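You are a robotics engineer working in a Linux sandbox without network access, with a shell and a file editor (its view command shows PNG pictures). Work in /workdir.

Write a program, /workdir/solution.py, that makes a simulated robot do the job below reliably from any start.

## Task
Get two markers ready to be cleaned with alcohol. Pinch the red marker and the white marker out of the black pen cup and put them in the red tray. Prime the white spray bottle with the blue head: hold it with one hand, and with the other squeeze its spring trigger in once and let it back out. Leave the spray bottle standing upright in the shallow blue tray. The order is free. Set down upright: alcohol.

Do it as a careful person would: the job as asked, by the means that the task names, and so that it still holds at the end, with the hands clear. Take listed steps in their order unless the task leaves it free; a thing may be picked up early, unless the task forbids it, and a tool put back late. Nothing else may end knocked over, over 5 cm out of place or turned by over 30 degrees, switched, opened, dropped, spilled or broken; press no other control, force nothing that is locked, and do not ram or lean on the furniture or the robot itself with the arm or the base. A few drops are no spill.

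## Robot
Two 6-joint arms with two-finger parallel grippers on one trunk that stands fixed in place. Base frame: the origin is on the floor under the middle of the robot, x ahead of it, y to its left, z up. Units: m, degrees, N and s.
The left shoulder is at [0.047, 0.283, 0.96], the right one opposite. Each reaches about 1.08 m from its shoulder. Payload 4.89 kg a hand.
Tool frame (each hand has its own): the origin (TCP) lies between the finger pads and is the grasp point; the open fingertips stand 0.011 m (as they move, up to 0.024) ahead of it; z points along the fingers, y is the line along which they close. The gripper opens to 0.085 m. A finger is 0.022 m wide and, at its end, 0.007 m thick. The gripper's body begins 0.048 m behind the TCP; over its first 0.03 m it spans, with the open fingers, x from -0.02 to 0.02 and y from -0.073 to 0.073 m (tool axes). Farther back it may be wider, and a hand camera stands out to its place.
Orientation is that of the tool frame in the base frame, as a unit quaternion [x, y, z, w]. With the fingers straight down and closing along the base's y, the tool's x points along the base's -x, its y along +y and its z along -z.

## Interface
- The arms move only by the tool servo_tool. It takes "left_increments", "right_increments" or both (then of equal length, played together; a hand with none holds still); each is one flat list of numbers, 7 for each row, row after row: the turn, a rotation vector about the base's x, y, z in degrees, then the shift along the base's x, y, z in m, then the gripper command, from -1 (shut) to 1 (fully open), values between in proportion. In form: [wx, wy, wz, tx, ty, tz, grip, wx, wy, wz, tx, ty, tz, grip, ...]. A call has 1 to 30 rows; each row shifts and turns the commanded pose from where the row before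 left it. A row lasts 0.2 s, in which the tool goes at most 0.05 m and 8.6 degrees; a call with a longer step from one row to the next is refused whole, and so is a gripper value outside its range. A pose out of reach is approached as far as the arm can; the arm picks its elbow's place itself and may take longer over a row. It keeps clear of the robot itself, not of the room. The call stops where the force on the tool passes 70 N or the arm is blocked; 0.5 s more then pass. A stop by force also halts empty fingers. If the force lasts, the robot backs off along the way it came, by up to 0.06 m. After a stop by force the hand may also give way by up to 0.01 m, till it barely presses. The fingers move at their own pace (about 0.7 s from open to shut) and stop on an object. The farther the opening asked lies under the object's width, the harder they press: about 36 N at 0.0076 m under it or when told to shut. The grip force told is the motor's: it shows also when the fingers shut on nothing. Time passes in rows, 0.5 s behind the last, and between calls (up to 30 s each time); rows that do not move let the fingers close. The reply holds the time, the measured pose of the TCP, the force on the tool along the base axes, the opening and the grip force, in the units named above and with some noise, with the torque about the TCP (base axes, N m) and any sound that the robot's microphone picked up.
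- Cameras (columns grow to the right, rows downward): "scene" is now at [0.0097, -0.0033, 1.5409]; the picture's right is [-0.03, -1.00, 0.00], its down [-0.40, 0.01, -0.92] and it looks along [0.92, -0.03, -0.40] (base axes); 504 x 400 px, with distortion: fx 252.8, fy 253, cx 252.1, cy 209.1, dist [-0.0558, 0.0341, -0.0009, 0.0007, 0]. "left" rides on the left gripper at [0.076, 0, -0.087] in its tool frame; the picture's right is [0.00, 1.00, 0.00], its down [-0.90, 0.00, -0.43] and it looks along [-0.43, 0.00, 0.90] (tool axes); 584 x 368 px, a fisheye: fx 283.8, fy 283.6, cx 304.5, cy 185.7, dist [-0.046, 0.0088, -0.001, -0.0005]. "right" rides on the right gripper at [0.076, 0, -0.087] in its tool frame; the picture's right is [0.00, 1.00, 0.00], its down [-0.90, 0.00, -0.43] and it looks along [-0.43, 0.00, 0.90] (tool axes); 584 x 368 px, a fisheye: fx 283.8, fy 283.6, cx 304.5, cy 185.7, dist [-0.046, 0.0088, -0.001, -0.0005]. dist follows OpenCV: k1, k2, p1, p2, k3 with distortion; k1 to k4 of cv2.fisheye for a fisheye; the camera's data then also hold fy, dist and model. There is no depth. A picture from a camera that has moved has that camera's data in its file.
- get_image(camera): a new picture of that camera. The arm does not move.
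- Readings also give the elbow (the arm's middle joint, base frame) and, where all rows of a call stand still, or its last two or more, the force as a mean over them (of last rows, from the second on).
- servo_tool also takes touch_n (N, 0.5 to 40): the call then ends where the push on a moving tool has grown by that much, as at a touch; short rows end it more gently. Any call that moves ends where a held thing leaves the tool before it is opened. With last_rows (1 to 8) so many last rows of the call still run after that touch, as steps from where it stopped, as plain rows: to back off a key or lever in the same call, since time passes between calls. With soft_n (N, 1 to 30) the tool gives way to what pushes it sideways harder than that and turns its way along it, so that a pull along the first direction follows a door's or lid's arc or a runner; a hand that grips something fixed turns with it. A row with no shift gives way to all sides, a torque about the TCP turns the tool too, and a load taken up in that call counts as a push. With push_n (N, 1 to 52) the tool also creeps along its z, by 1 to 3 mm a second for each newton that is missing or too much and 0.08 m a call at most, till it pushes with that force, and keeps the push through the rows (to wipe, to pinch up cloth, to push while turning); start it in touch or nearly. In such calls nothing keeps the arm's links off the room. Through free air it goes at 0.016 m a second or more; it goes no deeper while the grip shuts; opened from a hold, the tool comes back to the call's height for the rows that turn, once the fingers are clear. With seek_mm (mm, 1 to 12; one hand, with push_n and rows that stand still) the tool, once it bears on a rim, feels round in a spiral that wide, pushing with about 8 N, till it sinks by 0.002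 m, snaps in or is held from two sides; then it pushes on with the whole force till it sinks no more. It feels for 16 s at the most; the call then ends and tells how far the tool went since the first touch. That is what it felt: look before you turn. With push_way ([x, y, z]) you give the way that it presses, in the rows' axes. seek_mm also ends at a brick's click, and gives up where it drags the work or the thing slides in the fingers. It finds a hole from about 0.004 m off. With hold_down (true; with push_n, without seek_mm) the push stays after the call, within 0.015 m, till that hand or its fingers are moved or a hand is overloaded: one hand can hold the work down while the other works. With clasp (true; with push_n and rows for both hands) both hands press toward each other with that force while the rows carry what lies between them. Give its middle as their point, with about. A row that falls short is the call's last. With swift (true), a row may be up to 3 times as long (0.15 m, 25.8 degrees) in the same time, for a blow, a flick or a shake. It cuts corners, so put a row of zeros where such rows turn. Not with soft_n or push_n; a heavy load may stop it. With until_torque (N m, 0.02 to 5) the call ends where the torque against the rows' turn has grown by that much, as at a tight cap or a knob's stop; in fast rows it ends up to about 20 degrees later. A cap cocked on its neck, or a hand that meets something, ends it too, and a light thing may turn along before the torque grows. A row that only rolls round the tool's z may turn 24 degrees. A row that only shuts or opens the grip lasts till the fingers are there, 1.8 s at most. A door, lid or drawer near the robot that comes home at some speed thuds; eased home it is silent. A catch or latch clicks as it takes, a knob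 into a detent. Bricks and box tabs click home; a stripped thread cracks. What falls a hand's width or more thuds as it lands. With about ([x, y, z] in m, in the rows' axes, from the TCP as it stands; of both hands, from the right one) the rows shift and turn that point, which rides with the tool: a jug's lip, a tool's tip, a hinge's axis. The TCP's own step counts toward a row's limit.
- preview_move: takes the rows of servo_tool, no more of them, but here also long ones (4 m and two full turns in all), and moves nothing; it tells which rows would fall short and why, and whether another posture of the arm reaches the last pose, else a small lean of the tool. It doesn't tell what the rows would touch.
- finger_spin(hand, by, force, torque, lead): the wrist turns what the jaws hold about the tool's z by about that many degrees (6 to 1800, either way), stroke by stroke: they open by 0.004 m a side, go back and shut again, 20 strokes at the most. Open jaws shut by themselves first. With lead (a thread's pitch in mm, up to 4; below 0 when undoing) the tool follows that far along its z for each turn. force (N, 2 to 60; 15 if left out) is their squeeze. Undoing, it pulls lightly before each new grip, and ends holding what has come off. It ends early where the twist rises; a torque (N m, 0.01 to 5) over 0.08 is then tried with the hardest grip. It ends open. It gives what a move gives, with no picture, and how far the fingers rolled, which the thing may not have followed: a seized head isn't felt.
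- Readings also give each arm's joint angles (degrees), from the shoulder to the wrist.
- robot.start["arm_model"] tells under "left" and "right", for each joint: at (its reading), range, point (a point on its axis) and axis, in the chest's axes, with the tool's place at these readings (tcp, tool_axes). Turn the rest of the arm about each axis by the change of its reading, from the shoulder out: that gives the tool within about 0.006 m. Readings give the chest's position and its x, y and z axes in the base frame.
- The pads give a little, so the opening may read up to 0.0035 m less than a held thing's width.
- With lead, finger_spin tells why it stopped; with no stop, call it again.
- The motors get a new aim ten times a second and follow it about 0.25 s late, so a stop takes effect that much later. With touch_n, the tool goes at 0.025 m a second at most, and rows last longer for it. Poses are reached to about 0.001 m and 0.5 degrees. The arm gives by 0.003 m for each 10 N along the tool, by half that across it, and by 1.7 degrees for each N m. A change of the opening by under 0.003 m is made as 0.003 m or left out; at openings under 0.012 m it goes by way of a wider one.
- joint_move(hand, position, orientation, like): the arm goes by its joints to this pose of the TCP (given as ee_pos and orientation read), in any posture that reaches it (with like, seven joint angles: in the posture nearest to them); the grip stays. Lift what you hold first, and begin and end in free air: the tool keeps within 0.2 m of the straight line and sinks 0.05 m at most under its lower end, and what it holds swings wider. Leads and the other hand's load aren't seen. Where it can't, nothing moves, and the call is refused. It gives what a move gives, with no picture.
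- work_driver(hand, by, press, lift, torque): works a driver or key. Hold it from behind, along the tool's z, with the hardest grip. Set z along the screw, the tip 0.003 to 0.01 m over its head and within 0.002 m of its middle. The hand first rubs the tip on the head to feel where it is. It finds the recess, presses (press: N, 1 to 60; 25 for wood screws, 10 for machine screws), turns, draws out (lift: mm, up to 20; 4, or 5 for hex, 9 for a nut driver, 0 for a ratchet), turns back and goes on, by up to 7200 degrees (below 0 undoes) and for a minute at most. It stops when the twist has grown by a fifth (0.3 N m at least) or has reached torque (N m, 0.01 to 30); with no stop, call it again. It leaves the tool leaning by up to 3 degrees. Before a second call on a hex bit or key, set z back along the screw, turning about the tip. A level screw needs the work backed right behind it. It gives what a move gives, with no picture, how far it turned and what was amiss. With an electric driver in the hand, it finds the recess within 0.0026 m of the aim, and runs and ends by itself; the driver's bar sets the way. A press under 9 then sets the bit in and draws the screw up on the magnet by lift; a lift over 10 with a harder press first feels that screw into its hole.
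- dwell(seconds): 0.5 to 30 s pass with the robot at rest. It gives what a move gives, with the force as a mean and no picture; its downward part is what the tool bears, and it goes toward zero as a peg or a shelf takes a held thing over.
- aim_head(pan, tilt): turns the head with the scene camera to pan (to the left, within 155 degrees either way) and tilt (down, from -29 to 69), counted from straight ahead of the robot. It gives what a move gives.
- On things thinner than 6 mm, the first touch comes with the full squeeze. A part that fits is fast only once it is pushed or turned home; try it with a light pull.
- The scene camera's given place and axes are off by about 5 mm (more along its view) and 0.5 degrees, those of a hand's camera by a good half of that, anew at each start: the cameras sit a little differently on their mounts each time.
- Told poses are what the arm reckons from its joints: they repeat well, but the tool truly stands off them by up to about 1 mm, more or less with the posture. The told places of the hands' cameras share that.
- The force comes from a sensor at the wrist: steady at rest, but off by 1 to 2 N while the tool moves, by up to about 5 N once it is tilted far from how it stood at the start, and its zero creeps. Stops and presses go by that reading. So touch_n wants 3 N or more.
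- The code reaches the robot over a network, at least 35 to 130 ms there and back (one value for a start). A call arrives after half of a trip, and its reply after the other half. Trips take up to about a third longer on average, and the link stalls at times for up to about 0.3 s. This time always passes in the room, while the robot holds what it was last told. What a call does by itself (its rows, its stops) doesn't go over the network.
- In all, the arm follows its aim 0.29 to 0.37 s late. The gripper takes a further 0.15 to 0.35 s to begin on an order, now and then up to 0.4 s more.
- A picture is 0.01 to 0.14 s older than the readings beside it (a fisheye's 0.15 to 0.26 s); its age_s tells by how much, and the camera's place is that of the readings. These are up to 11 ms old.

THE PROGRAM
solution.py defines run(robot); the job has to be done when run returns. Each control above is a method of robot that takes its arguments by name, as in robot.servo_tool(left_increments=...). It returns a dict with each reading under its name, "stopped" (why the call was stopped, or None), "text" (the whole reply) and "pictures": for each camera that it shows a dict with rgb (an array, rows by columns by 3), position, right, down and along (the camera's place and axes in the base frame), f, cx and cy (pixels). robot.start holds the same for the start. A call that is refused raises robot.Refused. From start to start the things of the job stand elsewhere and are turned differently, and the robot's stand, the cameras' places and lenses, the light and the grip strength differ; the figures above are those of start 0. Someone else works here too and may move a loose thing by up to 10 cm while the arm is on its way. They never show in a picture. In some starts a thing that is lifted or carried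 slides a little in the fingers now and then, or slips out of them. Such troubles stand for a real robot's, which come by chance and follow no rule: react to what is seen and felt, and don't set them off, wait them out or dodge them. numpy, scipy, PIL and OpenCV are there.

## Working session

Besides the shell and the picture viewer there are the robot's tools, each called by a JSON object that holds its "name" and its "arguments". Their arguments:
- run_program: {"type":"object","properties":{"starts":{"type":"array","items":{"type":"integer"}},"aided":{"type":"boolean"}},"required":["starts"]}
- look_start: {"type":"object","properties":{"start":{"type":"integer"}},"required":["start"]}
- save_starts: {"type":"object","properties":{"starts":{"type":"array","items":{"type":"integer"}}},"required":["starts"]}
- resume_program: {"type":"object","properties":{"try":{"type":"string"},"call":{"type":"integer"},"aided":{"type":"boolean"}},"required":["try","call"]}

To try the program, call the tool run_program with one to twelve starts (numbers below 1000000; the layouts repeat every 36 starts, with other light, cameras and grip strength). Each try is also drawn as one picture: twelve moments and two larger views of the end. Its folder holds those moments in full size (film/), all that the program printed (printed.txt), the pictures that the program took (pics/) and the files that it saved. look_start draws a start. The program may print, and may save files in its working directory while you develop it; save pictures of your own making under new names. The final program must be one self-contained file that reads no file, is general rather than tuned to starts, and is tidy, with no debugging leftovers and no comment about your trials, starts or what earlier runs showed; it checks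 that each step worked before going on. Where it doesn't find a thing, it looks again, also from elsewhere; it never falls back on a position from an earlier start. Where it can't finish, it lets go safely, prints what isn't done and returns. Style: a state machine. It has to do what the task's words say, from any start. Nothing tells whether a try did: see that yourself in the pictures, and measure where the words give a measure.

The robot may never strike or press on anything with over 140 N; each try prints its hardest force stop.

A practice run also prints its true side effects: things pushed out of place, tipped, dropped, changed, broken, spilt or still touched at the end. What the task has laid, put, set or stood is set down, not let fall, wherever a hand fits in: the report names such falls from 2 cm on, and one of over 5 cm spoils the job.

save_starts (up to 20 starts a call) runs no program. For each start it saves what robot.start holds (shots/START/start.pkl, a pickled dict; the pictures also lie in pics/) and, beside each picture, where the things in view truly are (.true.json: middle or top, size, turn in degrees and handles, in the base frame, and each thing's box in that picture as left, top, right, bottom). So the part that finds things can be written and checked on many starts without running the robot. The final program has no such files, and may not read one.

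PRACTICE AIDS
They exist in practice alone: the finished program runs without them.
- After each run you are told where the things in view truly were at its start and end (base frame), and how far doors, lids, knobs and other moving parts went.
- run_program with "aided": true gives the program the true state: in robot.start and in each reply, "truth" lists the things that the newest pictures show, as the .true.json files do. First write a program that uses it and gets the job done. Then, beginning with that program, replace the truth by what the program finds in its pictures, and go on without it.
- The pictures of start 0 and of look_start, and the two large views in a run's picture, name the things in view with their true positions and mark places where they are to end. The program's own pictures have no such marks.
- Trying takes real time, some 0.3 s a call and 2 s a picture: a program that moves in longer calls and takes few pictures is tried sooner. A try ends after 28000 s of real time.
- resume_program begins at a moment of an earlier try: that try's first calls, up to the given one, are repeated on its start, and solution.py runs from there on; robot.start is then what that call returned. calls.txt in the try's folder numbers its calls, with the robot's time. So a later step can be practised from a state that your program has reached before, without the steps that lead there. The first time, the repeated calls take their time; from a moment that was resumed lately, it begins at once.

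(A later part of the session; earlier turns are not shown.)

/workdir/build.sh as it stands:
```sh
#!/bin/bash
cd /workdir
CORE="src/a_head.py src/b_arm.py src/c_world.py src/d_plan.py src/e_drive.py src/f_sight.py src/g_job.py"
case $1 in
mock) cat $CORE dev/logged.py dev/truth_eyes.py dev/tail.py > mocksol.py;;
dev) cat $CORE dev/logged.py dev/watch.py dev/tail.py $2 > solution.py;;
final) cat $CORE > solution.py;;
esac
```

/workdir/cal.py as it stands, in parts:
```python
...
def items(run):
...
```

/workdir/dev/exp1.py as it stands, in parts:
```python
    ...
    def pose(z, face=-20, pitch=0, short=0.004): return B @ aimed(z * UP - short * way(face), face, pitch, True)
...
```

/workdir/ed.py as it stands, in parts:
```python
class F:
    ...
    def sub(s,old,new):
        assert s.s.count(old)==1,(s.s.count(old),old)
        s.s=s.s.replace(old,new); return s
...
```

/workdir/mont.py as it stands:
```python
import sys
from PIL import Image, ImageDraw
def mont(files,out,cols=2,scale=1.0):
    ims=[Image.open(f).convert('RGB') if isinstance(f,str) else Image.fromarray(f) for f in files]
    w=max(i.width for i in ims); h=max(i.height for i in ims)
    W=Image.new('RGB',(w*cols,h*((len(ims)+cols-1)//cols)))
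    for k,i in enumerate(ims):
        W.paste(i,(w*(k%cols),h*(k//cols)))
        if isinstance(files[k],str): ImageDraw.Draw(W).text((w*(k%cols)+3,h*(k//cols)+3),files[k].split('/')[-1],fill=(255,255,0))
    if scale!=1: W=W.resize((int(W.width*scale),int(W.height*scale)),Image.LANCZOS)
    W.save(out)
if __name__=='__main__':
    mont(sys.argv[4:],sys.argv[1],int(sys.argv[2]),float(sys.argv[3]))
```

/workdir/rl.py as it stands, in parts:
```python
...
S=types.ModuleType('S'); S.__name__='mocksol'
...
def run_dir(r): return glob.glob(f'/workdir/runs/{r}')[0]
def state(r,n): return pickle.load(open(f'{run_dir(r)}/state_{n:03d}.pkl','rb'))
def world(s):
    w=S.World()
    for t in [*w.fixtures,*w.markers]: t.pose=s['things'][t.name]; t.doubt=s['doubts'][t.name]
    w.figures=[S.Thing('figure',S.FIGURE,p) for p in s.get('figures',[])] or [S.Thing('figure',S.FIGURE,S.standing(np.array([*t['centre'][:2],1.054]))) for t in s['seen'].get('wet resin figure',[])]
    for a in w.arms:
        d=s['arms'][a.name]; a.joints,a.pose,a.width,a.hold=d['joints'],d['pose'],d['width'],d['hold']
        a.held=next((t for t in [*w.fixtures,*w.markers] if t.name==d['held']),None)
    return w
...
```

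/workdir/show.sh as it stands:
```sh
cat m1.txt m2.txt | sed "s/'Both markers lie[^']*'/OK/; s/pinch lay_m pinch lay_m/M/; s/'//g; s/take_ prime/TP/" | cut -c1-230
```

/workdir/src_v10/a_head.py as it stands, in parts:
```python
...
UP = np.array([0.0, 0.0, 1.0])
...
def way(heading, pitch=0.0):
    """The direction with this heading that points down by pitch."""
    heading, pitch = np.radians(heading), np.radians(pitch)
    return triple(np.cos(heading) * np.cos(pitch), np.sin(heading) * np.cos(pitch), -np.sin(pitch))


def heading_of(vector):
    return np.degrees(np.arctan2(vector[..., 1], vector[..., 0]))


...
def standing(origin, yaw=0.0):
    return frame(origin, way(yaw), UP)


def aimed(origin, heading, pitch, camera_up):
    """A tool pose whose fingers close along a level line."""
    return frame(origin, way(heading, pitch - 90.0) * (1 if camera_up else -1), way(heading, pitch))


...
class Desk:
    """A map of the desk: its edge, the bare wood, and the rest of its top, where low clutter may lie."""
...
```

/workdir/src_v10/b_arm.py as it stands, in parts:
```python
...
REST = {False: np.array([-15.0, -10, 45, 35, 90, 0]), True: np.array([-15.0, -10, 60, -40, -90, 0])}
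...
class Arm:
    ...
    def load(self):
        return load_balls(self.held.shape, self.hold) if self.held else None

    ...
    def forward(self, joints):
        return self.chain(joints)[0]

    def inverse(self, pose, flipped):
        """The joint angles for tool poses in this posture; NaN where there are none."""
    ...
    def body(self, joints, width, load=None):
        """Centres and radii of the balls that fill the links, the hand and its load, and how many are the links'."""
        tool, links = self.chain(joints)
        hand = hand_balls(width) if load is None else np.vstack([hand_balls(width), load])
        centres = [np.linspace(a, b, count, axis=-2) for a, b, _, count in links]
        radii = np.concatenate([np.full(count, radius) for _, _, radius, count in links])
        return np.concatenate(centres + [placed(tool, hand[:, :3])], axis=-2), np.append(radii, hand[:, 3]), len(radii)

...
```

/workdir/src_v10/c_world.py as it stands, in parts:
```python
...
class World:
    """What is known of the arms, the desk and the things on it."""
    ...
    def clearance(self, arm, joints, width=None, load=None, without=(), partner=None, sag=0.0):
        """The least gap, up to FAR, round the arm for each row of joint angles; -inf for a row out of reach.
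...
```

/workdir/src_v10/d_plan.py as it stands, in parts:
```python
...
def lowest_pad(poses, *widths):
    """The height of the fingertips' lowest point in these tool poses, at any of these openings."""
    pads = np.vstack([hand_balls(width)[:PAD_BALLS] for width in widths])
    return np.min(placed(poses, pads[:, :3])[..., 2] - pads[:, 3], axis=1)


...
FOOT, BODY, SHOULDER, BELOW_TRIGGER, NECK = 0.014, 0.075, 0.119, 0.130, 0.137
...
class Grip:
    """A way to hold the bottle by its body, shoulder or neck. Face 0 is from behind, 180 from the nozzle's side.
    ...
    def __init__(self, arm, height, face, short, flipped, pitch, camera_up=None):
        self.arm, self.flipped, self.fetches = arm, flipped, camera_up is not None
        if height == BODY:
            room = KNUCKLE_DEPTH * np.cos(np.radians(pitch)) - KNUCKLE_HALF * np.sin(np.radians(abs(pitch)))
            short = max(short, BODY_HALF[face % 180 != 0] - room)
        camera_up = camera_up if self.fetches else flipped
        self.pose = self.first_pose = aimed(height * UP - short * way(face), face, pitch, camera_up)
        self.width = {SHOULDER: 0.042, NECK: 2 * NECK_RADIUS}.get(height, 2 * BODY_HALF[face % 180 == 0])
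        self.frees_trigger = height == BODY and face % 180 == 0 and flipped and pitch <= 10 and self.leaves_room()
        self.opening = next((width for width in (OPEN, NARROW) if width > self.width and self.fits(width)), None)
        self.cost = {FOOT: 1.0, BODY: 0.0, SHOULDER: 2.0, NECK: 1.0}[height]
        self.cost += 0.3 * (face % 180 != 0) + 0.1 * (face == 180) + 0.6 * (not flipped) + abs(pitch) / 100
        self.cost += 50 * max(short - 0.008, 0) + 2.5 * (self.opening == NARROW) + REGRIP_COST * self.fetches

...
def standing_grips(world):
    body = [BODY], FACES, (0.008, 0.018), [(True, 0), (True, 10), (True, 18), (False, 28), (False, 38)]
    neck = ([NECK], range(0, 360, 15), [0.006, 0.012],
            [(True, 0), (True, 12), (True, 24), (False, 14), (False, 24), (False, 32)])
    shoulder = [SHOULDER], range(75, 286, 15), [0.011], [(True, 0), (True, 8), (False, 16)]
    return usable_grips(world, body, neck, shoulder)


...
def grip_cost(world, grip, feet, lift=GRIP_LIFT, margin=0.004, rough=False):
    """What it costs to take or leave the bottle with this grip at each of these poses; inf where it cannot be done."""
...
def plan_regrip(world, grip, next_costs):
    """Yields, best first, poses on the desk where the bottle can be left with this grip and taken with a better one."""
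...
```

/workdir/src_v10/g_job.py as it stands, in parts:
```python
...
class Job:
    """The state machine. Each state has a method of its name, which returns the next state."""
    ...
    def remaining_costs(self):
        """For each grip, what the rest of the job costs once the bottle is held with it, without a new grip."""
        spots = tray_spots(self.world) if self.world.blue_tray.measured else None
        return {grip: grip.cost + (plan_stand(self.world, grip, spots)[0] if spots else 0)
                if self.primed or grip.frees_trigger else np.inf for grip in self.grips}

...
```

{"name": "resume_program", "arguments": {"try": "048_start174", "call": 110, "aided": true}}

```text
start 174: the program ran to its end; ended at 323 s after 2 calls; force stops 0; side effects: solvent is still touched; picture: runs/049_start174/film.png
truly, at the start (base frame, m): alcohol sprayer middle [1.044, -0.159, 1.156], turned 71.0 degrees; drip tray top [0.67, -0.383, 1.054], turned 80.0 degrees; marker pen middle [0.824, 0.13, 1.129], turned 0.0 degrees; red tray middle [0.925, 0.455, 1.067], turned -105.0 degrees; marker pen middle [0.803, 0.142, 1.129], turned 0.0 degrees; wet resin figure middle [0.677, -0.344, 1.08], turned -100.0 degrees
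truly, at the end (base frame, m): alcohol sprayer middle [1.047, -0.153, 1.157], turned 73.0 degrees; alcohol sprayer trigger middle [1.039, -0.181, 1.218], turned to -0.0 degrees (shut 0.0, open 20.0); drip tray top [0.67, -0.383, 1.054], turned 80.0 degrees; marker pen middle [0.944, 0.444, 1.061], turned -28.0 degrees; red tray middle [0.925, 0.455, 1.067], turned -105.0 degrees; marker pen middle [0.904, 0.461, 1.061], turned -16.0 degrees; tape roll middle [1.0, 0.1, 1.062], turned 0.0 degrees; marker pen middle [1.05, 0.125, 1.057], turned 0.0 degrees; pen cup middle [0.81, 0.13, 1.097], turned 0.0 degrees; socket block middle [1.328, -0.413, 1.105], turned 15.0 degrees; wet resin figure middle [0.677, -0.344, 1.08], turned -100.0 degrees; computer plug middle [1.442, -0.315, 1.092], turned 90.0 degrees; drip tray middle [0.67, -0.383, 1.062], turned 80.0 degrees
truly, parts that move: alcohol sprayer trigger turns from 0 (shut) to 20 (open) degrees: -0 at the start, -0 to -0 on the way, -0 at the end
['right_ee_pos: [1.036, -0.1489, 1.1711]', 'right_orientation: [0.054, 0.794, -0.034, 0.604]', 'right_wrist_force: [2.4, -2.3, 2.4]', 'right_mean force: [1.95, -2.73, 1.0]', 'right_moment: [0.47, -0.19, 0.2]', 'right_grip_width: 0.0556', 'right_grip_force: 38.4', 'right_joint angles: [12.3, 61.1, 0.0, 32.6, 167.4, 108.7, 6.1]', 'right_elbow: [0.4221, -0.3341, 1.1648]', "right joints allow a turn about the tool's z of: [170.0, -180.0]"]
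[{'name': 'alcohol sprayer', 'centre': [1.047, -0.153, 1.157], 'size': [0.098, 0.05, 0.212], 'yaw': 73.0, 'tilt': 1, 'foot_top_z': [1.05, 1.264]}, {'name': 'alcohol sprayer trigger', 'centre': [1.039, -0.181, 1.218], 'handles': [[1.037, -0.187, 1.213], [1.037, -0.187, 1.213]], 'moves': 'turns', 'axis': [0.96, -0.29, 0.0], 'pivot': [1.04, -0.176, 1.237], 'now': -0.0, 'shut_open': [0.0, 20.0]}]
```

```bash
cd /workdir && cp final_v10.py solution.py; ls runs/049_start174/pics | tail -6
```

```text
143_right.json
143_right.png
144_scene.json
144_scene.png
```

```bash
cd /workdir && cat dev/tail.py | head -50; grep -h "GRIP\b\|grip " runs/*/log.txt 2>/dev/null | head -3; grep -H -A14 "119" runs/0[1-4]*/log.txt | grep -i "grip.*119" | head -20; bash show.sh | grep -o "grip[lr][0-9]*" | sed 's/grip.//' | sort | uniq -c
```

```text
def run(robot):
    import time
    job = Job(Logged(robot))
    job.driver.robot.world = job.world; job.eyes.job = job
    for state in State:
        name = state.name.lower()
        if hasattr(job, name):
            def wrap(f, name=name):
                def g():
                    log("==", name); t = time.process_time()
                    try:
                        r = f()
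                        if name == "take_bottle": g = job.grip; log(f"grip{g.arm.name[0]}{g.pose[2, 3] * 1000:.0f}/{heading_of(g.pose[:3, 2]):.0f}" + "N" * (g.opening < OPEN) + "F" * g.fetches)
                        return r
                    except Setback as e: log("SETBACK", e); log("   LAST", job.driver.robot.reply.get("text", "").replace("\n", " / ")[:1500]); raise
                    finally: log("   cpu %.1f" % (time.process_time() - t))
                return g
            setattr(job, name, wrap(getattr(job, name)))
    if 'restore' in globals(): restore(job)
    job.run()
    return job
SETBACK there is no way to grip the bottle
SETBACK there is no way to grip the bottle
SETBACK there is no way to grip the bottle
runs/013_start66/log.txt:gripr119/105
runs/015_start73/log.txt:   LAST t: 701.6 / left_ee_pos: [0.5472, 0.4121, 1.5308] / left_orientation: [0.701, 0.094, 0.701, -0.092] / left_wrist_force: [2.3, 1.4, -0.2] / left_moment: [0.19, 0.14, -0.2] / left_grip_width: 0.0851 / left_grip_force: 0.2 / left_joint angles: [-15.0, -10.0, 0.0, 59.9, -40.0, -90.1, 0.3] / left_elbow: [-0.009, 0.3941, 1.379] / right_ee_pos: [0.9333, -0.3951, 1.1652] / right_orientation: [0.741, -0.193, 0.622, 0.162] / right_wrist_force: [3.1, -4.0, -3.1] / right_moment: [-0.05, -0.03, 0.23] / right_grip_width: 0.0499 / right_grip_force: 32.6 / right_joint angles: [0.6, 44.3, 0.0, 39.8, -17.4, -119.2, 5.7] / right_elbow: [0.3561, -0.4099, 1.264] / left joints allow a turn about the tool's z of: [170.0, -170.0] / chest position: [0.0002, -0.0001, 0.9601] / chest axes: [[1.0, 0.0, -0.0001], [0.0, 1.0, 0.0], [0.0001, 0.0, 1.0]] / head pan, tilt: [-6.7, 35.0]
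runs/015_start74/log.txt:   LAST t: 330.0 / left_ee_pos: [0.3373, 0.3554, 1.4575] / left_orientation: [-0.131, 0.991, 0.001, 0.001] / left_wrist_force: [1.2, -0.4, -0.6] / left_mean force: [1.03, -0.32, -0.43] / left_moment: [0.06, 0.17, -0.01] / left_grip_width: 0.0853 / left_grip_force: 0.1 / left_joint angles: [-14.9, -10.0, 0.0, 45.1, 35.2, 90.1, 0.2] / left_elbow: [-0.0099, 0.394, 1.378] / right_ee_pos: [0.8726, -0.03, 1.1667] / right_orientation: [0.705, -0.028, 0.708, 0.028] / right_wrist_force: [-2.8, 0.5, 5.1] / right_mean force: [-2.68, 0.57, 5.4] / right_moment: [-0.04, 0.74, -0.1] / right_grip_width: 0.0435 / right_grip_force: 33.3 / right_joint angles: [24.6, 44.4, 0.0, 45.3, -0.1, -119.2, -0.2] / right_elbow: [0.327, -0.2901, 1.2639] / chest position: [-0.0, -0.0, 0.9599] / chest axes: [[1.0, 0.0, 0.0], [0.0, 1.0, 0.0], [0.0, 0.0, 1.0]] / head pan, tilt: [5.9, 34.9]
runs/042_start1002/log.txt:gripr119/105
      9 137
     58 75
```

```bash
cd /workdir && for r in 013_start66 042_start1002; do grep -B9 -A6 "gripr119" runs/$r/log.txt | cut -c1-210; echo; done; cat > /tmp/sh.py <<'E'
import sys; sys.path.insert(0,'/workdir')
from rl import *
w=S.World()
for g in S.standing_grips(w):
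    if abs(g.pose[2,3]-S.SHOULDER)<.008 and g.arm.name=='right':
        print(round(float(S.heading_of(g.pose[:3,2]))), round(float(np.degrees(np.arcsin(-g.pose[2,2])))), g.opening, round(float(S.lowest_pad(g.pose[None],g.width)[0]),3),end=' | ')
E
python3 /tmp/sh.py
```

```text
  [109] servo_tool t=309.3 [('r', 28)] L[0.3376, 0.3558, 1.4575] 0.0852/0.1 R[0.95, -0.1394, 1.1939] 0.0852/0.0 
  [110] get_image right
  * moved? spray bottle False 0.39/1.00 d4
  [111] servo_tool t=314.2 [('r', 20)] L[0.3376, 0.3557, 1.4576] 0.0852/0.1 R[1.0362, -0.1491, 1.1688] 0.0852/0.1 
        computer  [1.442, -0.315, 1.092] y90.0 t0 
  [112] servo_tool t=316.8 [('r', 7)] L[0.3375, 0.3558, 1.4576] 0.0852/0.0 R[1.035, -0.149, 1.1709] 0.0436/42.6 
        alcohol s [1.047, -0.16, 1.156] y70.0 t0 
  [113] servo_tool t=318.9 [('r', 7)] L[0.3378, 0.3557, 1.4575] 0.0852/0.0 R[1.0364, -0.1492, 1.2084] 0.0436/43.1 
        alcohol s [1.048, -0.16, 1.193] y70.0 t0  | HOLD [1, 0, 5] F[-4.2, -0.5, -1.3]
gripr119/105
   cpu 0.8
== put_aside
  [114] servo_tool t=324.0 [('l', 22)] L[0.8703, 0.1486, 1.3179] 0.0852/0.0 R[1.0357, -0.1492, 1.2086] 0.0436/42.8 
        alcohol s [1.047, -0.16, 1.193] y70.0 t0  | HOLD [1, 0, 4] F[-3.8, -0.3, -0.8]
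  [115] get_image left
  [116] get_image right

  [113] get_image right
  * moved? spray bottle False 0.38/1.00 d7
  [114] servo_tool t=328.5 [('r', 20)] L[0.3375, 0.3554, 1.4577] 0.0851/0.0 R[1.0358, -0.1476, 1.1694] 0.0851/0.0 
        computer  [1.442, -0.315, 1.092] y90.0 t0 
  [115] servo_tool t=330.8 [('r', 7)] L[0.3375, 0.3554, 1.4577] 0.0851/0.1 R[1.0351, -0.1475, 1.171] 0.0437/30.8 stopped in row 3 (right hand): the held thing left the tool
        alcohol s [1.047, -0.157, 1.156] y72.0 t0 
  [116] dwell t=332.8 [] L[0.3375, 0.3554, 1.4577] 0.0851/0.0 R[1.0351, -0.1475, 1.171] 0.0437/30.8 
  [117] servo_tool t=334.8 [('r', 7)] L[0.3377, 0.3553, 1.4576] 0.0851/0.1 R[1.0359, -0.1475, 1.2107] 0.0437/30.5 
        alcohol s [1.047, -0.157, 1.195] y72.0 t0  | HOLD [2, 1, 4] F[-4.8, -3.9, -1.0]
gripr119/105
   cpu 0.9
== put_aside
  [118] servo_tool t=339.9 [('l', 22)] L[0.87, 0.1508, 1.3194] 0.0851/0.1 R[1.0359, -0.1476, 1.2107] 0.0437/30.5 
        HOLD [2, 1, 4] F[-4.4, -2.9, -1.2]
  [119] get_image left
  [120] get_image right

75 0 0.085 0.108 | 75 8 0.085 0.105 | 75 16 0.085 0.103 | 90 0 0.085 0.108 | 90 8 0.085 0.105 | 90 16 0.085 0.103 | 105 0 0.085 0.108 | 105 8 0.085 0.105 | 105 16 0.085 0.103 | 120 0 0.085 0.108 | 135 0 0.085 0.108 | 150 0 0.085 0.108 | 165 0 0.085 0.108 | 165 8 0.085 0.105 | 165 16 0.085 0.103 | 180 0 0.085 0.108 | 180 8 0.085 0.105 | 180 16 0.085 0.103 | -165 0 0.085 0.108 | -165 8 0.085 0.105 | -165 16 0.085 0.103 | -150 0 0.085 0.108 | -135 0 0.085 0.108 | -120 0 0.085 0.108 | -105 0 0.085 0.108 | -105 8 0.085 0.105 | -105 16 0.085 0.103 | -90 0 0.085 0.108 | -90 8 0.085 0.105 | -90 16 0.085 0.103 | -75 0 0.085 0.108 | -75 8 0.085 0.105 | -75 16 0.085 0.103 | 
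```

```bash
cd /workdir && python3 - <<'E'
from ed import F
with F('src/d_plan.py') as f:
    f.sub('''        self.pose = self.first_pose = aimed(height * UP - short * way(face), face, pitch, camera_up)
''','''        rise = 0.016 * np.sin(np.radians(pitch)) * (height == SHOULDER)  # This keeps the fingertips above the body.
        self.pose = self.first_pose = aimed((height + rise) * UP - short * way(face), face, pitch, camera_up)
''')
E
python3 /tmp/sh.py; ./build.sh dev; cat lg.sh
```

```text
75 0 0.085 0.108 | 75 8 0.085 0.108 | 75 16 0.085 0.107 | 90 0 0.085 0.108 | 90 8 0.085 0.108 | 90 16 0.085 0.107 | 105 0 0.085 0.108 | 105 8 0.085 0.108 | 120 0 0.085 0.108 | 135 0 0.085 0.108 | 150 0 0.085 0.108 | 165 0 0.085 0.108 | 165 8 0.085 0.108 | 165 16 0.085 0.107 | 180 0 0.085 0.108 | 180 8 0.085 0.108 | 180 16 0.085 0.107 | -165 0 0.085 0.108 | -165 8 0.085 0.108 | -165 16 0.085 0.107 | -150 0 0.085 0.108 | -135 0 0.085 0.108 | -120 0 0.085 0.108 | -105 0 0.085 0.108 | -105 8 0.085 0.108 | -90 0 0.085 0.108 | -90 8 0.085 0.108 | -90 16 0.085 0.107 | -75 0 0.085 0.108 | -75 8 0.085 0.108 | -75 16 0.085 0.107 | #!/bin/bash
# lg.sh RUN [pattern]: the notable lines of the logs
for d in runs/$1_start*; do echo "#### $d"; grep -v "^  \[" $d/log.txt | grep -v "^        \|cpu\|== choose\|== survey\|LAST" | grep -E "${2:-.}" | cut -c1-${3:-190}; done
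```

{"name": "run_program", "arguments": {"starts": [66,1002,174], "aided": true}}

```text
start 66: the program ran to its end; ended at 782 s after 265 calls; force stops 0; side effects: none; picture: runs/050_start66/film.png
truly, at the start (base frame, m): alcohol sprayer middle [1.044, -0.159, 1.156], turned 71.0 degrees; alcohol sprayer trigger middle [1.034, -0.187, 1.217], turned to -0.0 degrees (shut 0.0, open 20.0); drip tray top [0.67, -0.383, 1.054], turned 80.0 degrees; marker pen middle [0.824, 0.13, 1.129], turned 0.0 degrees; red tray middle [0.925, 0.455, 1.067], turned -105.0 degrees; marker pen middle [0.803, 0.142, 1.129], turned 0.0 degrees; wet resin figure middle [0.677, -0.344, 1.08], turned -100.0 degrees; drip tray middle [0.67, -0.383, 1.062], turned 80.0 degrees; wet resin figure middle [0.66, -0.442, 1.08], turned -100.0 degrees
truly, at the end (base frame, m): alcohol sprayer middle [0.679, -0.396, 1.16], turned 163.0 degrees; alcohol sprayer trigger middle [0.708, -0.405, 1.221], turned to -0.0 degrees (shut 0.0, open 20.0); drip tray top [0.67, -0.383, 1.054], turned 80.0 degrees; marker pen middle [0.945, 0.445, 1.061], turned -27.0 degrees; red tray middle [0.925, 0.455, 1.067], turned -105.0 degrees; marker pen middle [0.905, 0.46, 1.061], turned -16.0 degrees
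truly, parts that move: alcohol sprayer trigger turns from 0 (shut) to 20 (open) degrees: -0 at the start, -0 to 20 on the way, -0 at the end
PRIME_BOTTLE: the right arm did not arrive: stopped in row 8 (right hand): the held thing left the tool; the commanded pose is now the measured one
RECOVER: the spray bottle has slid far in the right hand
PUT_ASIDE: the spray bottle has slid far in the right hand
Both markers lie in the red tray, and the primed spray bottle stands in the blue tray.

start 1002: the program ran to its end; ended at 666 s after 224 calls; force stops 0; side effects: none; picture: runs/050_start1002/film.png
truly, at the start (base frame, m): alcohol sprayer middle [1.044, -0.159, 1.156], turned 71.0 degrees; alcohol sprayer trigger middle [1.034, -0.187, 1.217], turned to -0.0 degrees (shut 0.0, open 20.0); drip tray top [0.67, -0.383, 1.054], turned 80.0 degrees; marker pen middle [0.824, 0.13, 1.129], turned 0.0 degrees; red tray middle [0.925, 0.455, 1.067], turned -105.0 degrees; marker pen middle [0.803, 0.142, 1.129], turned 0.0 degrees; wet resin figure middle [0.677, -0.344, 1.08], turned -100.0 degrees; pen cup middle [0.81, 0.13, 1.097], turned 0.0 degrees
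truly, at the end (base frame, m): alcohol sprayer middle [0.676, -0.395, 1.16], turned 170.0 degrees; alcohol sprayer trigger middle [0.705, -0.4, 1.221], turned to -0.0 degrees (shut 0.0, open 20.0); drip tray top [0.67, -0.383, 1.054], turned 80.0 degrees; marker pen middle [0.945, 0.45, 1.061], turned 166.0 degrees; red tray middle [0.925, 0.455, 1.067], turned -105.0 degrees; marker pen middle [0.904, 0.461, 1.061], turned -16.0 degrees
truly, parts that move: alcohol sprayer trigger turns from 0 (shut) to 20 (open) degrees: -0 at the start, -0 to 20 on the way, -0 at the end
TAKE_BOTTLE: there is no way to grip the bottle
TAKE_BOTTLE: there is no way to grip the bottle
TAKE_BOTTLE: there is no way to grip the bottle
TAKE_BOTTLE: there is no way to grip the bottle
Both markers lie in the red tray, and the primed spray bottle stands in the blue tray.

start 174: the program ran to its end; ended at 832 s after 250 calls; force stops 0; side effects: none; picture: runs/050_start174/film.png
truly, at the start (base frame, m): alcohol sprayer middle [1.044, -0.159, 1.156], turned 71.0 degrees; drip tray top [0.67, -0.383, 1.054], turned 80.0 degrees; marker pen middle [0.824, 0.13, 1.129], turned 0.0 degrees; red tray middle [0.925, 0.455, 1.067], turned -105.0 degrees; marker pen middle [0.803, 0.142, 1.129], turned 0.0 degrees; wet resin figure middle [0.677, -0.344, 1.08], turned -100.0 degrees
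truly, at the end (base frame, m): alcohol sprayer middle [0.678, -0.396, 1.16], turned 171.0 degrees; alcohol sprayer trigger middle [0.707, -0.4, 1.221], turned to -0.0 degrees (shut 0.0, open 20.0); drip tray top [0.67, -0.383, 1.054], turned 80.0 degrees; marker pen middle [0.944, 0.445, 1.061], turned -30.0 degrees; red tray middle [0.925, 0.455, 1.067], turned -105.0 degrees; marker pen middle [0.904, 0.46, 1.061], turned -16.0 degrees
truly, parts that move: alcohol sprayer trigger turns from 0 (shut) to 20 (open) degrees: -0 at the start, -0 to 20 on the way, -0 at the end
TAKE_BOTTLE: there is no way to grip the bottle
TAKE_BOTTLE: there is no way to grip the bottle
TAKE_BOTTLE: there is no way to grip the bottle
TAKE_BOTTLE: there is no way to grip the bottle
TAKE_BOTTLE: there is no way to grip the bottle
PUT_ASIDE: the spray bottle has slid far in the right hand
RECOVER: the spray bottle has slid far in the right hand
Both markers lie in the red tray, and the primed spray bottle stands in the blue tray.
```

```bash
cd /workdir && ./build.sh final; for d in runs/050_*; do echo $d; grep -h "^grip\|SETBACK" $d/log.txt; grep -h -B6 -A2 "^grip[lr]12" $d/log.txt | cut -c1-200; done
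```

```text
runs/050_start1002
SETBACK there is no way to grip the bottle
SETBACK there is no way to grip the bottle
SETBACK there is no way to grip the bottle
SETBACK there is no way to grip the bottle
gripr75/90
gripr75/0
runs/050_start174
SETBACK there is no way to grip the bottle
SETBACK there is no way to grip the bottle
SETBACK there is no way to grip the bottle
SETBACK there is no way to grip the bottle
SETBACK there is no way to grip the bottle
gripr75/90
SETBACK the spray bottle has slid far in the right hand
SETBACK the spray bottle has slid far in the right hand
gripr75/0
runs/050_start66
gripr75/90
gripr75/0
SETBACK the right arm did not arrive: stopped in row 8 (right hand): the held thing left the tool; the commanded pose is now the measured one
SETBACK the spray bottle has slid far in the right hand
gripr75/0
SETBACK the spray bottle has slid far in the right hand
gripr75/0
```

```bash
cd /workdir && grep -n -B3 -m2 "no way to grip" runs/050_start174/log.txt | cut -c1-160; grep "measure spray" runs/050_start174/log.txt runs/050_start1002/log.txt| cut -c1-170; sed -n '/^def plan_regrip/,/^def [a-z_]*(/p' src/d_plan.py; sed -n '/    def clearance/,/    def sweep/p' src/c_world.py; grep -n "def shortfall" -A4 src/*.py
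```

```text
208-== choose
209-   cpu 0.0
210-== take_bottle
211:SETBACK there is no way to grip the bottle
--
238-== choose
239-   cpu 0.0
240-== take_bottle
241:SETBACK there is no way to grip the bottle
runs/050_start174/log.txt:  * measure spray bottle [1.047, -0.152, 1.05] z[0.0, 0.0, 1.0] y-112 0.45/0.92 ERR [0, -2, 0] off 4
runs/050_start174/log.txt:  * measure spray bottle [1.047, -0.152, 1.05] z[0.0, 0.0, 1.0] y-112 0.44/0.92 ERR [0, -2, 0] off 4
runs/050_start174/log.txt:  * measure spray bottle [1.047, -0.152, 1.05] z[0.0, 0.0, 1.0] y-112 0.43/0.92 ERR [0, -2, 0] off 4
runs/050_start174/log.txt:  * measure spray bottle [1.047, -0.151, 1.05] z[0.0, 0.0, 1.0] y-110 0.40/0.93 ERR [0, -2, 0] off 2
runs/050_start174/log.txt:  * measure spray bottle [1.047, -0.152, 1.05] z[0.0, 0.0, 1.0] y-112 0.43/0.91 ERR [0, -2, 0] off 4
runs/050_start174/log.txt:  * measure spray bottle [1.05, -0.151, 1.05] z[0.0, 0.0, 1.0] y-107 0.43/0.92 ERR [3, -2, 0] off 6
runs/050_start174/log.txt:  * measure spray bottle [0.898, -0.401, 1.05] z[0.0, 0.0, 1.0] y-31 0.35/1.00 ERR [2, -3, 0] off 4
runs/050_start174/log.txt:  * measure spray bottle [0.668, -0.394, 1.054] z[0.0, 0.0, 1.0] y-10 0.42/0.97 ERR [0, 1, 0] off 1
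runs/050_start1002/log.txt:  * measure spray bottle [1.047, -0.15, 1.05] z[0.0, 0.0, 1.0] y-112 0.50/0.87 ERR [0, -1, 0] off 2
runs/050_start1002/log.txt:  * measure spray bottle [1.047, -0.15, 1.05] z[0.0, 0.0, 1.0] y-110 0.54/0.92 ERR [0, 0, 0] off 1
runs/050_start1002/log.txt:  * measure spray bottle [1.047, -0.15, 1.05] z[0.0, 0.0, 1.0] y-111 0.50/0.86 ERR [0, -1, 0] off 2
runs/050_start1002/log.txt:  * measure spray bottle [1.046, -0.151, 1.05] z[0.0, 0.0, 1.0] y-111 0.46/0.91 ERR [-1, -1, 0] off 3
runs/050_start1002/log.txt:  * measure spray bottle [1.048, -0.151, 1.05] z[0.0, 0.0, 1.0] y-104 0.50/0.89 ERR [1, -2, 0] off 7
runs/050_start1002/log.txt:  * measure spray bottle [0.94, -0.322, 1.05] z[0.0, 0.0, 1.0] y-31 0.47/1.00 ERR [1, 0, 0] off 4
runs/050_start1002/log.txt:  * measure spray bottle [0.666, -0.392, 1.054] z[0.0, 0.0, 1.0] y-10 0.49/0.97 ERR [0, 1, 0] off 2
def plan_regrip(world, grip, next_costs):
    """Yields, best first, poses on the desk where the bottle can be left with this grip and taken with a better one."""
    if grip.fetches:
        rest = max(BOTTLE_LYING, key=lambda pose: pose[2, :3] @ world.bottle.pose[2, :3])
        middles, crowding = free_feet(world, world.bottle, 4, BOTTLE_HALF + 0.01)
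        feet = middles @ shifted(rest, -BOTTLE_HALF * way(0))
        next_costs = {taker: taker.cost for taker in next_costs
                      if not taker.flipped and (rest @ taker.pose)[2, 2] < -0.7}
    else:
        feet, crowding = free_feet(world, world.bottle, 4)
    ends = [thing.pose for thing in (world.bottle, world.blue_tray) if thing.pose is not None]
    distance = sum(apart(end[None], feet)[0] for end in ends)
    change = np.abs(grip.arm.inverse(feet @ grip.pose, grip.flipped) - grip.arm.joints).max(axis=1)
    cost = 2 * crowding + 2 * distance + (change / 90) ** 2 + grip_cost(world, grip, feet, rough=True)
    feet, cost = feet[np.isfinite(cost)], cost[np.isfinite(cost)]
    takers = sorted((taker for taker in next_costs if np.isfinite(next_costs[taker])), key=next_costs.get)[:16]
    if not takers or not len(feet):
        return
    totals = cost + [next_costs[taker] + 2 * grip_cost(world, taker, feet, 0.05, rough=True) for taker in takers]
    leaving = {}
    for flat in np.argsort(totals, axis=None)[:2000]:
        taker, spot = np.unravel_index(flat, totals.shape)
        if not np.isfinite(totals[taker, spot]):
            return
        foot = feet[spot:spot + 1]
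        if spot not in leaving:
            leaving[spot] = np.isfinite(grip_cost(world, grip, foot, margin=0.012)[0])
        if leaving[spot] and np.isfinite(grip_cost(world, takers[taker], foot, 0.05, margin=0.018)[0]):
            leaving[spot] = False
            yield foot[0]


def plan_lay_aside(world, arm):
    def clearance(self, arm, joints, width=None, load=None, without=(), partner=None, sag=0.0):
        """The least gap, up to FAR, round the arm for each row of joint angles; -inf for a row out of reach.

        Unless partner tells where the other arm is, it counts as parked if its hand is empty.
        """
        joints = np.atleast_2d(joints)
        gaps = np.full(len(joints), -np.inf)
        valid = ~np.isnan(joints[:, 0])
        if not valid.any():
            return gaps
        centres, radii, links = arm.body(joints[valid], arm.width if width is None else width, load)
        gap = np.minimum(FAR, self.desk.distance(centres, wary=radii > 0.015) - radii - 0.01 * (radii > 0.045))
        hand, inner = slice(links + PAD_BALLS, None), slice(INNER_BALLS)
        own = np.linalg.norm(centres[:, hand, None] - centres[:, None, inner], axis=-1)
        gap[:, 0] = np.minimum(gap[:, 0], np.min(own - radii[hand, None] - radii[inner], axis=(1, 2)))
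        if load is not None and sag:
            centres = np.concatenate([centres, centres[:, -len(load):] - sag * UP], axis=1)
            radii, gap = np.append(radii, load[:, 3]), np.hstack([gap, gap[:, -len(load):]])
        other = self.other(arm)
        partner = partner or other.cloud(None if other.held else REST[other.flipped])
        for obstacle in self.things([*without, arm.held]) + [self.trunk, partner]:
            low, high = obstacle.bounds()
            reach = (radii + FAR)[:, None]
            near = np.all((centres > low - reach) & (centres < high + reach), axis=-1)
            if near.any():
                gap[near] = np.minimum(gap[near], obstacle.distance(centres[near]) - radii[near.nonzero()[1]])
        gaps[valid] = gap.min(axis=1)
        return gaps

    def sweep(self, arm, flipped, start, goal, **how):
src/d_plan.py:3:def shortfall(gap, wanted):
src/d_plan.py-4-    """0 for a gap as wide as wanted, 1 for none."""
src/d_plan.py-5-    return np.clip(1 - gap / wanted, 0, None)
src/d_plan.py-6-
src/d_plan.py-7-
```

```bash
cd /workdir && cat > /tmp/cov.py <<'E'
import sys; sys.path.insert(0,'/workdir')
from rl import *
import itertools
from collections import Counter
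r='050_start174'
ns=sorted(int(f[-7:-4]) for f in glob.glob(run_dir(r)+'/state_*.pkl')); n=[k for k in ns if k<=108][-1]
s=state(r,n); w=world(s); z=np.load(run_dir(r)+'/desk.npz'); w.desk=S.Desk(z['top'],z['bare'])
for a in w.arms: a.joints=S.REST[False]; a.pose=a.forward(a.joints)
def name(g): return f"{g.arm.name[0]}{g.pose[2,3]*1000:.0f}{'F' if g.flipped else 'U'}p{np.degrees(np.arcsin(-g.pose[2,2])):.0f}"
def cover(grips,show=True):
    yaws=np.arange(0,360,10.)
    for y in (-0.15,0.0):
        row=[]
        for x in (1.0,1.025,1.047,1.07,1.09,1.11,1.13):
            feet=S.standing(np.array([x,y,S.DESK]),yaws); ok=np.array([np.isfinite(S.grip_cost(w,g,feet)) for g in grips])
            row.append(f"{x}:{ok.any(0).sum()}")
            if show and x in(1.047,1.09) and y==-0.15: print(x,Counter(name(g) for g,o in zip(grips,ok) for _ in range(o.sum())).most_common(8))
        print(y,' '.join(row))
if __name__=='__main__':
    G=S.standing_grips(w); print(len(G)); cover(G)
    foot=S.standing(np.array([1.047,-.15,S.DESK]),-109.)
    for g in G:
        if g.arm.name!='right': continue
        P=foot@g.pose
        if abs((S.heading_of(P[:3,2])-10+180)%360-180)<35:
            j=g.arm.inverse(P,g.flipped)
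            if not np.isnan(j[0]): print(name(g),round(float(S.heading_of(g.pose[:3,2]))),j.round(0),round(float(w.clearance(g.arm,j,g.opening,without=[w.bottle])[0]),3),np.round(S.grip_cost(w,g,foot[None])[0],1))
E
python3 /tmp/cov.py
```

```text
400
1.047 [('r137Up24', 113), ('r137Up14', 106), ('r75Up28', 46), ('r75Up38', 46), ('r123Up16', 32), ('r137Up32', 20), ('r75Fp0', 4)]
1.09 []
-0.15 1.0:36 1.025:36 1.047:34 1.07:28 1.09:0 1.11:0 1.13:0
0.0 1.0:33 1.025:28 1.047:0 1.07:0 1.09:0 1.11:0 1.13:0
r75Up28 90 [ 15.  68.  16. 142. 119.  17.] 0.003 inf
r75Up28 90 [ 15.  65.  23. 145. 120.  18.] 0.015 0.5
r137Up14 90 [ 16.  72.  10. 155. 123.   9.] -0.012 inf
r123Up16 90 [ 16.  70.  14. 155. 123.  11.] -0.009 inf
```

```bash
cd /workdir && cat > /tmp/cov2.py <<'E'
import sys; sys.path.insert(0,'/tmp')
from cov import *
import time
arm=w.arms[1] if w.arms[1].name=='right' else w.arms[0]
yaws=np.arange(0,360,5.)
spots=[(1.047,-.15),(1.06,-.15),(1.07,-.15),(1.025,-.01),(1.035,-.01),(1.08,-.25),(1.095,-.25)]
feet=np.vstack([S.standing(np.array([x,y,S.DESK]),yaws) for x,y in spots])
def ok(g): return np.isfinite(S.grip_cost(w,g,feet))
def rep(m): return m.reshape(len(spots),-1).sum(1)
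base=np.any([ok(g) for g in S.standing_grips(w) if g.arm is arm],0); print('base',rep(base))
fam={}
for short in (0.008,0.018,0.024):
  for p in (20,24,28,33,38): fam['body',short,p]=[(S.BODY,f,short,False,p) for f in S.FACES]
for short in (0.006,0.012,0.018):
  for p in (14,19,24,32): fam['neck',short,p]=[(S.NECK,f,short,False,p) for f in np.arange(0,360,7.5)]
for short in (0.005,0.011,0.017):
  for p in (10,13,16,20,24): fam['sh',short,p]=[(S.SHOULDER,f,short,False,p) for f in np.arange(0,360,7.5)]
res={}
for k,rows in fam.items():
    G=[g for row in rows if (g:=S.Grip(arm,*row)).opening]
    if G:
        res[k]=np.any([ok(g) for g in G],0); print(k,len(G),rep(res[k]|base)-rep(base), round(float(S.lowest_pad(G[0].pose[None],G[0].width)[0]),3))
cur=base
for _ in range(4):
    k=max(res,key=lambda k:(res[k]|cur).sum()); cur=cur|res[k]; print('add',k,rep(cur))
E
timeout 550 python3 /tmp/cov2.py
```

```text
base [67 63 56 57 52 59 49]
('body', 0.008, 20) 4 [0 0 0 0 0 0 0] 0.058
('body', 0.008, 24) 4 [0 0 0 0 0 0 0] 0.057
('body', 0.008, 28) 4 [0 0 0 0 0 0 0] 0.057
('body', 0.008, 33) 4 [0 0 0 0 0 0 2] 0.056
('body', 0.008, 38) 4 [0 0 0 0 0 0 0] 0.055
('body', 0.018, 20) 4 [0 0 0 0 0 0 0] 0.058
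('body', 0.018, 24) 4 [0 0 0 0 1 2 0] 0.057
('body', 0.018, 28) 4 [0 0 0 0 0 0 0] 0.057
('body', 0.018, 33) 4 [0 0 0 0 0 1 3] 0.056
('body', 0.018, 38) 4 [0 0 0 0 0 0 0] 0.055
('body', 0.024, 20) 4 [0 0 0 0 0 0 0] 0.058
('body', 0.024, 24) 4 [1 1 0 1 2 2 0] 0.057
('body', 0.024, 28) 4 [3 1 3 1 1 3 6] 0.057
('body', 0.024, 33) 4 [0 0 1 1 0 1 6] 0.056
('body', 0.024, 38) 4 [0 0 0 0 0 0 1] 0.055Traceback (most recent call last):
  File "/tmp/cov2.py", line 20, in <module>
    G=[g for row in rows if (g:=S.Grip(arm,*row)).opening]
                                ~~~~~~^^^^^^^^^^
  File "S", line 777, in __init__
TypeError: tuple indices must be integers or slices, not numpy.bool
```

```bash
cd /workdir && sed -i 's/np.arange(0,360,7.5)/np.arange(0,360,7.5).tolist()/g; s/^    if G:$/    if G and (res.__setitem__(k,np.any([ok(g) for g in G],0)) or (res[k]\&~base).sum()>5):/; s/^        res\[k\]=np.any(\[ok(g) for g in G\],0); /        /' /tmp/cov2.py; timeout 570 python3 /tmp/cov2.py
```

```text
base [67 63 56 57 52 59 49]
('body', 0.024, 24) 4 [1 1 0 1 2 2 0] 0.057
('body', 0.024, 28) 4 [3 1 3 1 1 3 6] 0.057
('body', 0.024, 33) 4 [0 0 1 1 0 1 6] 0.056
('neck', 0.006, 19) 27 [2 1 2 1 0 3 4] 0.12
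('neck', 0.012, 14) 30 [1 1 2 0 1 2 2] 0.121
('neck', 0.012, 19) 30 [3 1 1 1 0 3 6] 0.12
('neck', 0.018, 14) 32 [3 3 6 4 5 6 3] 0.121
('neck', 0.018, 19) 32 [ 5  6  8  6  5  8 12] 0.12
('neck', 0.018, 24) 32 [4 4 4 3 0 6 9] 0.118
('sh', 0.005, 16) 32 [1 2 1 2 1 1 2] 0.107
('sh', 0.005, 20) 29 [3 3 4 2 0 6 6] 0.107
('sh', 0.005, 24) 27 [3 2 3 0 0 5 0] 0.107
('sh', 0.011, 16) 32 [1 1 0 0 1 2 2] 0.107
('sh', 0.011, 20) 32 [4 3 6 3 1 7 9] 0.107
('sh', 0.011, 24) 32 [3 1 2 1 0 5 6] 0.107
('sh', 0.017, 16) 34 [3 3 6 5 6 7 3] 0.107
('sh', 0.017, 20) 34 [ 5  9 10  9  8 13 15] 0.107
('sh', 0.017, 24) 34 [ 5  6  9  6  3 11 13] 0.107
add ('sh', 0.017, 20) [72 72 66 66 60 72 64]
add ('body', 0.008, 20) [72 72 66 66 60 72 64]
add ('body', 0.008, 20) [72 72 66 66 60 72 64]
add ('body', 0.008, 20) [72 72 66 66 60 72 64]
```

```bash
cd /workdir && cat > /tmp/cov3.py <<'E'
import sys; sys.path.insert(0,'/tmp')
from cov import *
arm=[a for a in w.arms if a.name=='right'][0]
yaws=np.arange(0,360,2.5)
spots=[(1.047,-.15),(1.06,-.15),(1.07,-.15),(1.025,-.01),(1.035,-.01),(1.08,-.25),(1.095,-.25)]
feet=np.vstack([S.standing(np.array([x,y,S.DESK]),yaws) for x,y in spots])
def ok(g): return np.isfinite(S.grip_cost(w,g,feet))
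def rep(m): return m.reshape(len(spots),-1).sum(1)
base=np.any([ok(g) for g in S.standing_grips(w) if g.arm is arm and not(abs(g.pose[2,3]-.1234)<.001)],0); print('base without pitched shoulder',rep(base))
for step in (15,10):
  for shorts in ([.011],[.014],[.011,.017]):
    for p in (18,20,22):
        G=[g for f in range(75 if step==15 else 70,291,step) for s in shorts if (g:=S.Grip(arm,S.SHOULDER,f,s,False,p)).opening]
        print(step,shorts,p,len(G),rep(np.any([ok(g) for g in G],0)|base))
E
timeout 570 python3 /tmp/cov3.py
```

```text
base without pitched shoulder [134 123 112 112  98 120  95]
15 [0.011] 18 7 [138 127 118 115 106 126  99]
15 [0.011] 20 7 [138 128 119 116 104 128 111]
15 [0.011] 22 7 [138 128 117 115  99 127 109]
15 [0.014] 18 9 [144 136 128 124 116 136 100]
15 [0.014] 20 9 [144 140 132 128 116 140 126]
15 [0.014] 22 9 [144 138 128 124 110 140 124]
15 [0.011, 0.017] 18 16 [144 138 131 128 120 140 108]
15 [0.011, 0.017] 20 16 [144 142 132 130 120 142 128]
15 [0.011, 0.017] 22 16 [144 140 132 128 116 140 128]
10 [0.011] 18 13 [144 134 126 122 114 134 108]
10 [0.011] 20 13 [144 136 128 124 110 138 122]
10 [0.011] 22 13 [144 136 124 122 102 136 120]
10 [0.014] 18 13 [144 136 128 124 116 136 105]
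10 [0.014] 20 13 [144 140 132 128 116 140 126]
10 [0.014] 22 13 [144 138 128 124 110 140 124]
10 [0.011, 0.017] 18 26 [144 144 136 133 125 144 118]
10 [0.011, 0.017] 20 26 [144 144 138 135 123 144 133]
10 [0.011, 0.017] 22 24 [144 138 128 125 108 138 124]
```

```bash
cd /workdir && python3 - <<'E'
from ed import F
with F('src/d_plan.py') as f:
    f.sub("[0.011], [(True, 0), (True, 8), (False, 16)]","[0.014], [(True, 0), (True, 8), (False, 20)]")
E
cat > dev/force_shoulder.py <<'E'

Job.waiting = property(lambda s: [])
_best = Job.best_grip
def _forced(s):
    s.turn = getattr(s, "turn", 0) + 1
    if s.turn > 2: raise SystemExit
    ok = [g for g in s.grips if not g.flipped and g.width == 0.042 and np.isfinite(grip_cost(s.world, g, s.world.bottle.pose[None])[0])]
    ok.sort(key=lambda g: abs(g.pose[0, 2]) * (1 if s.turn == 1 else -1))
    return next((g for g in ok if next(plan_regrip(s.world, g, s.remaining_costs()), None) is not None), None) or _best(s)
Job.best_grip = _forced
_run = run
def run(robot):
    try: _run(robot)
    except SystemExit: pass
E
./build.sh dev dev/force_shoulder.py
```

```text
(no output)
```

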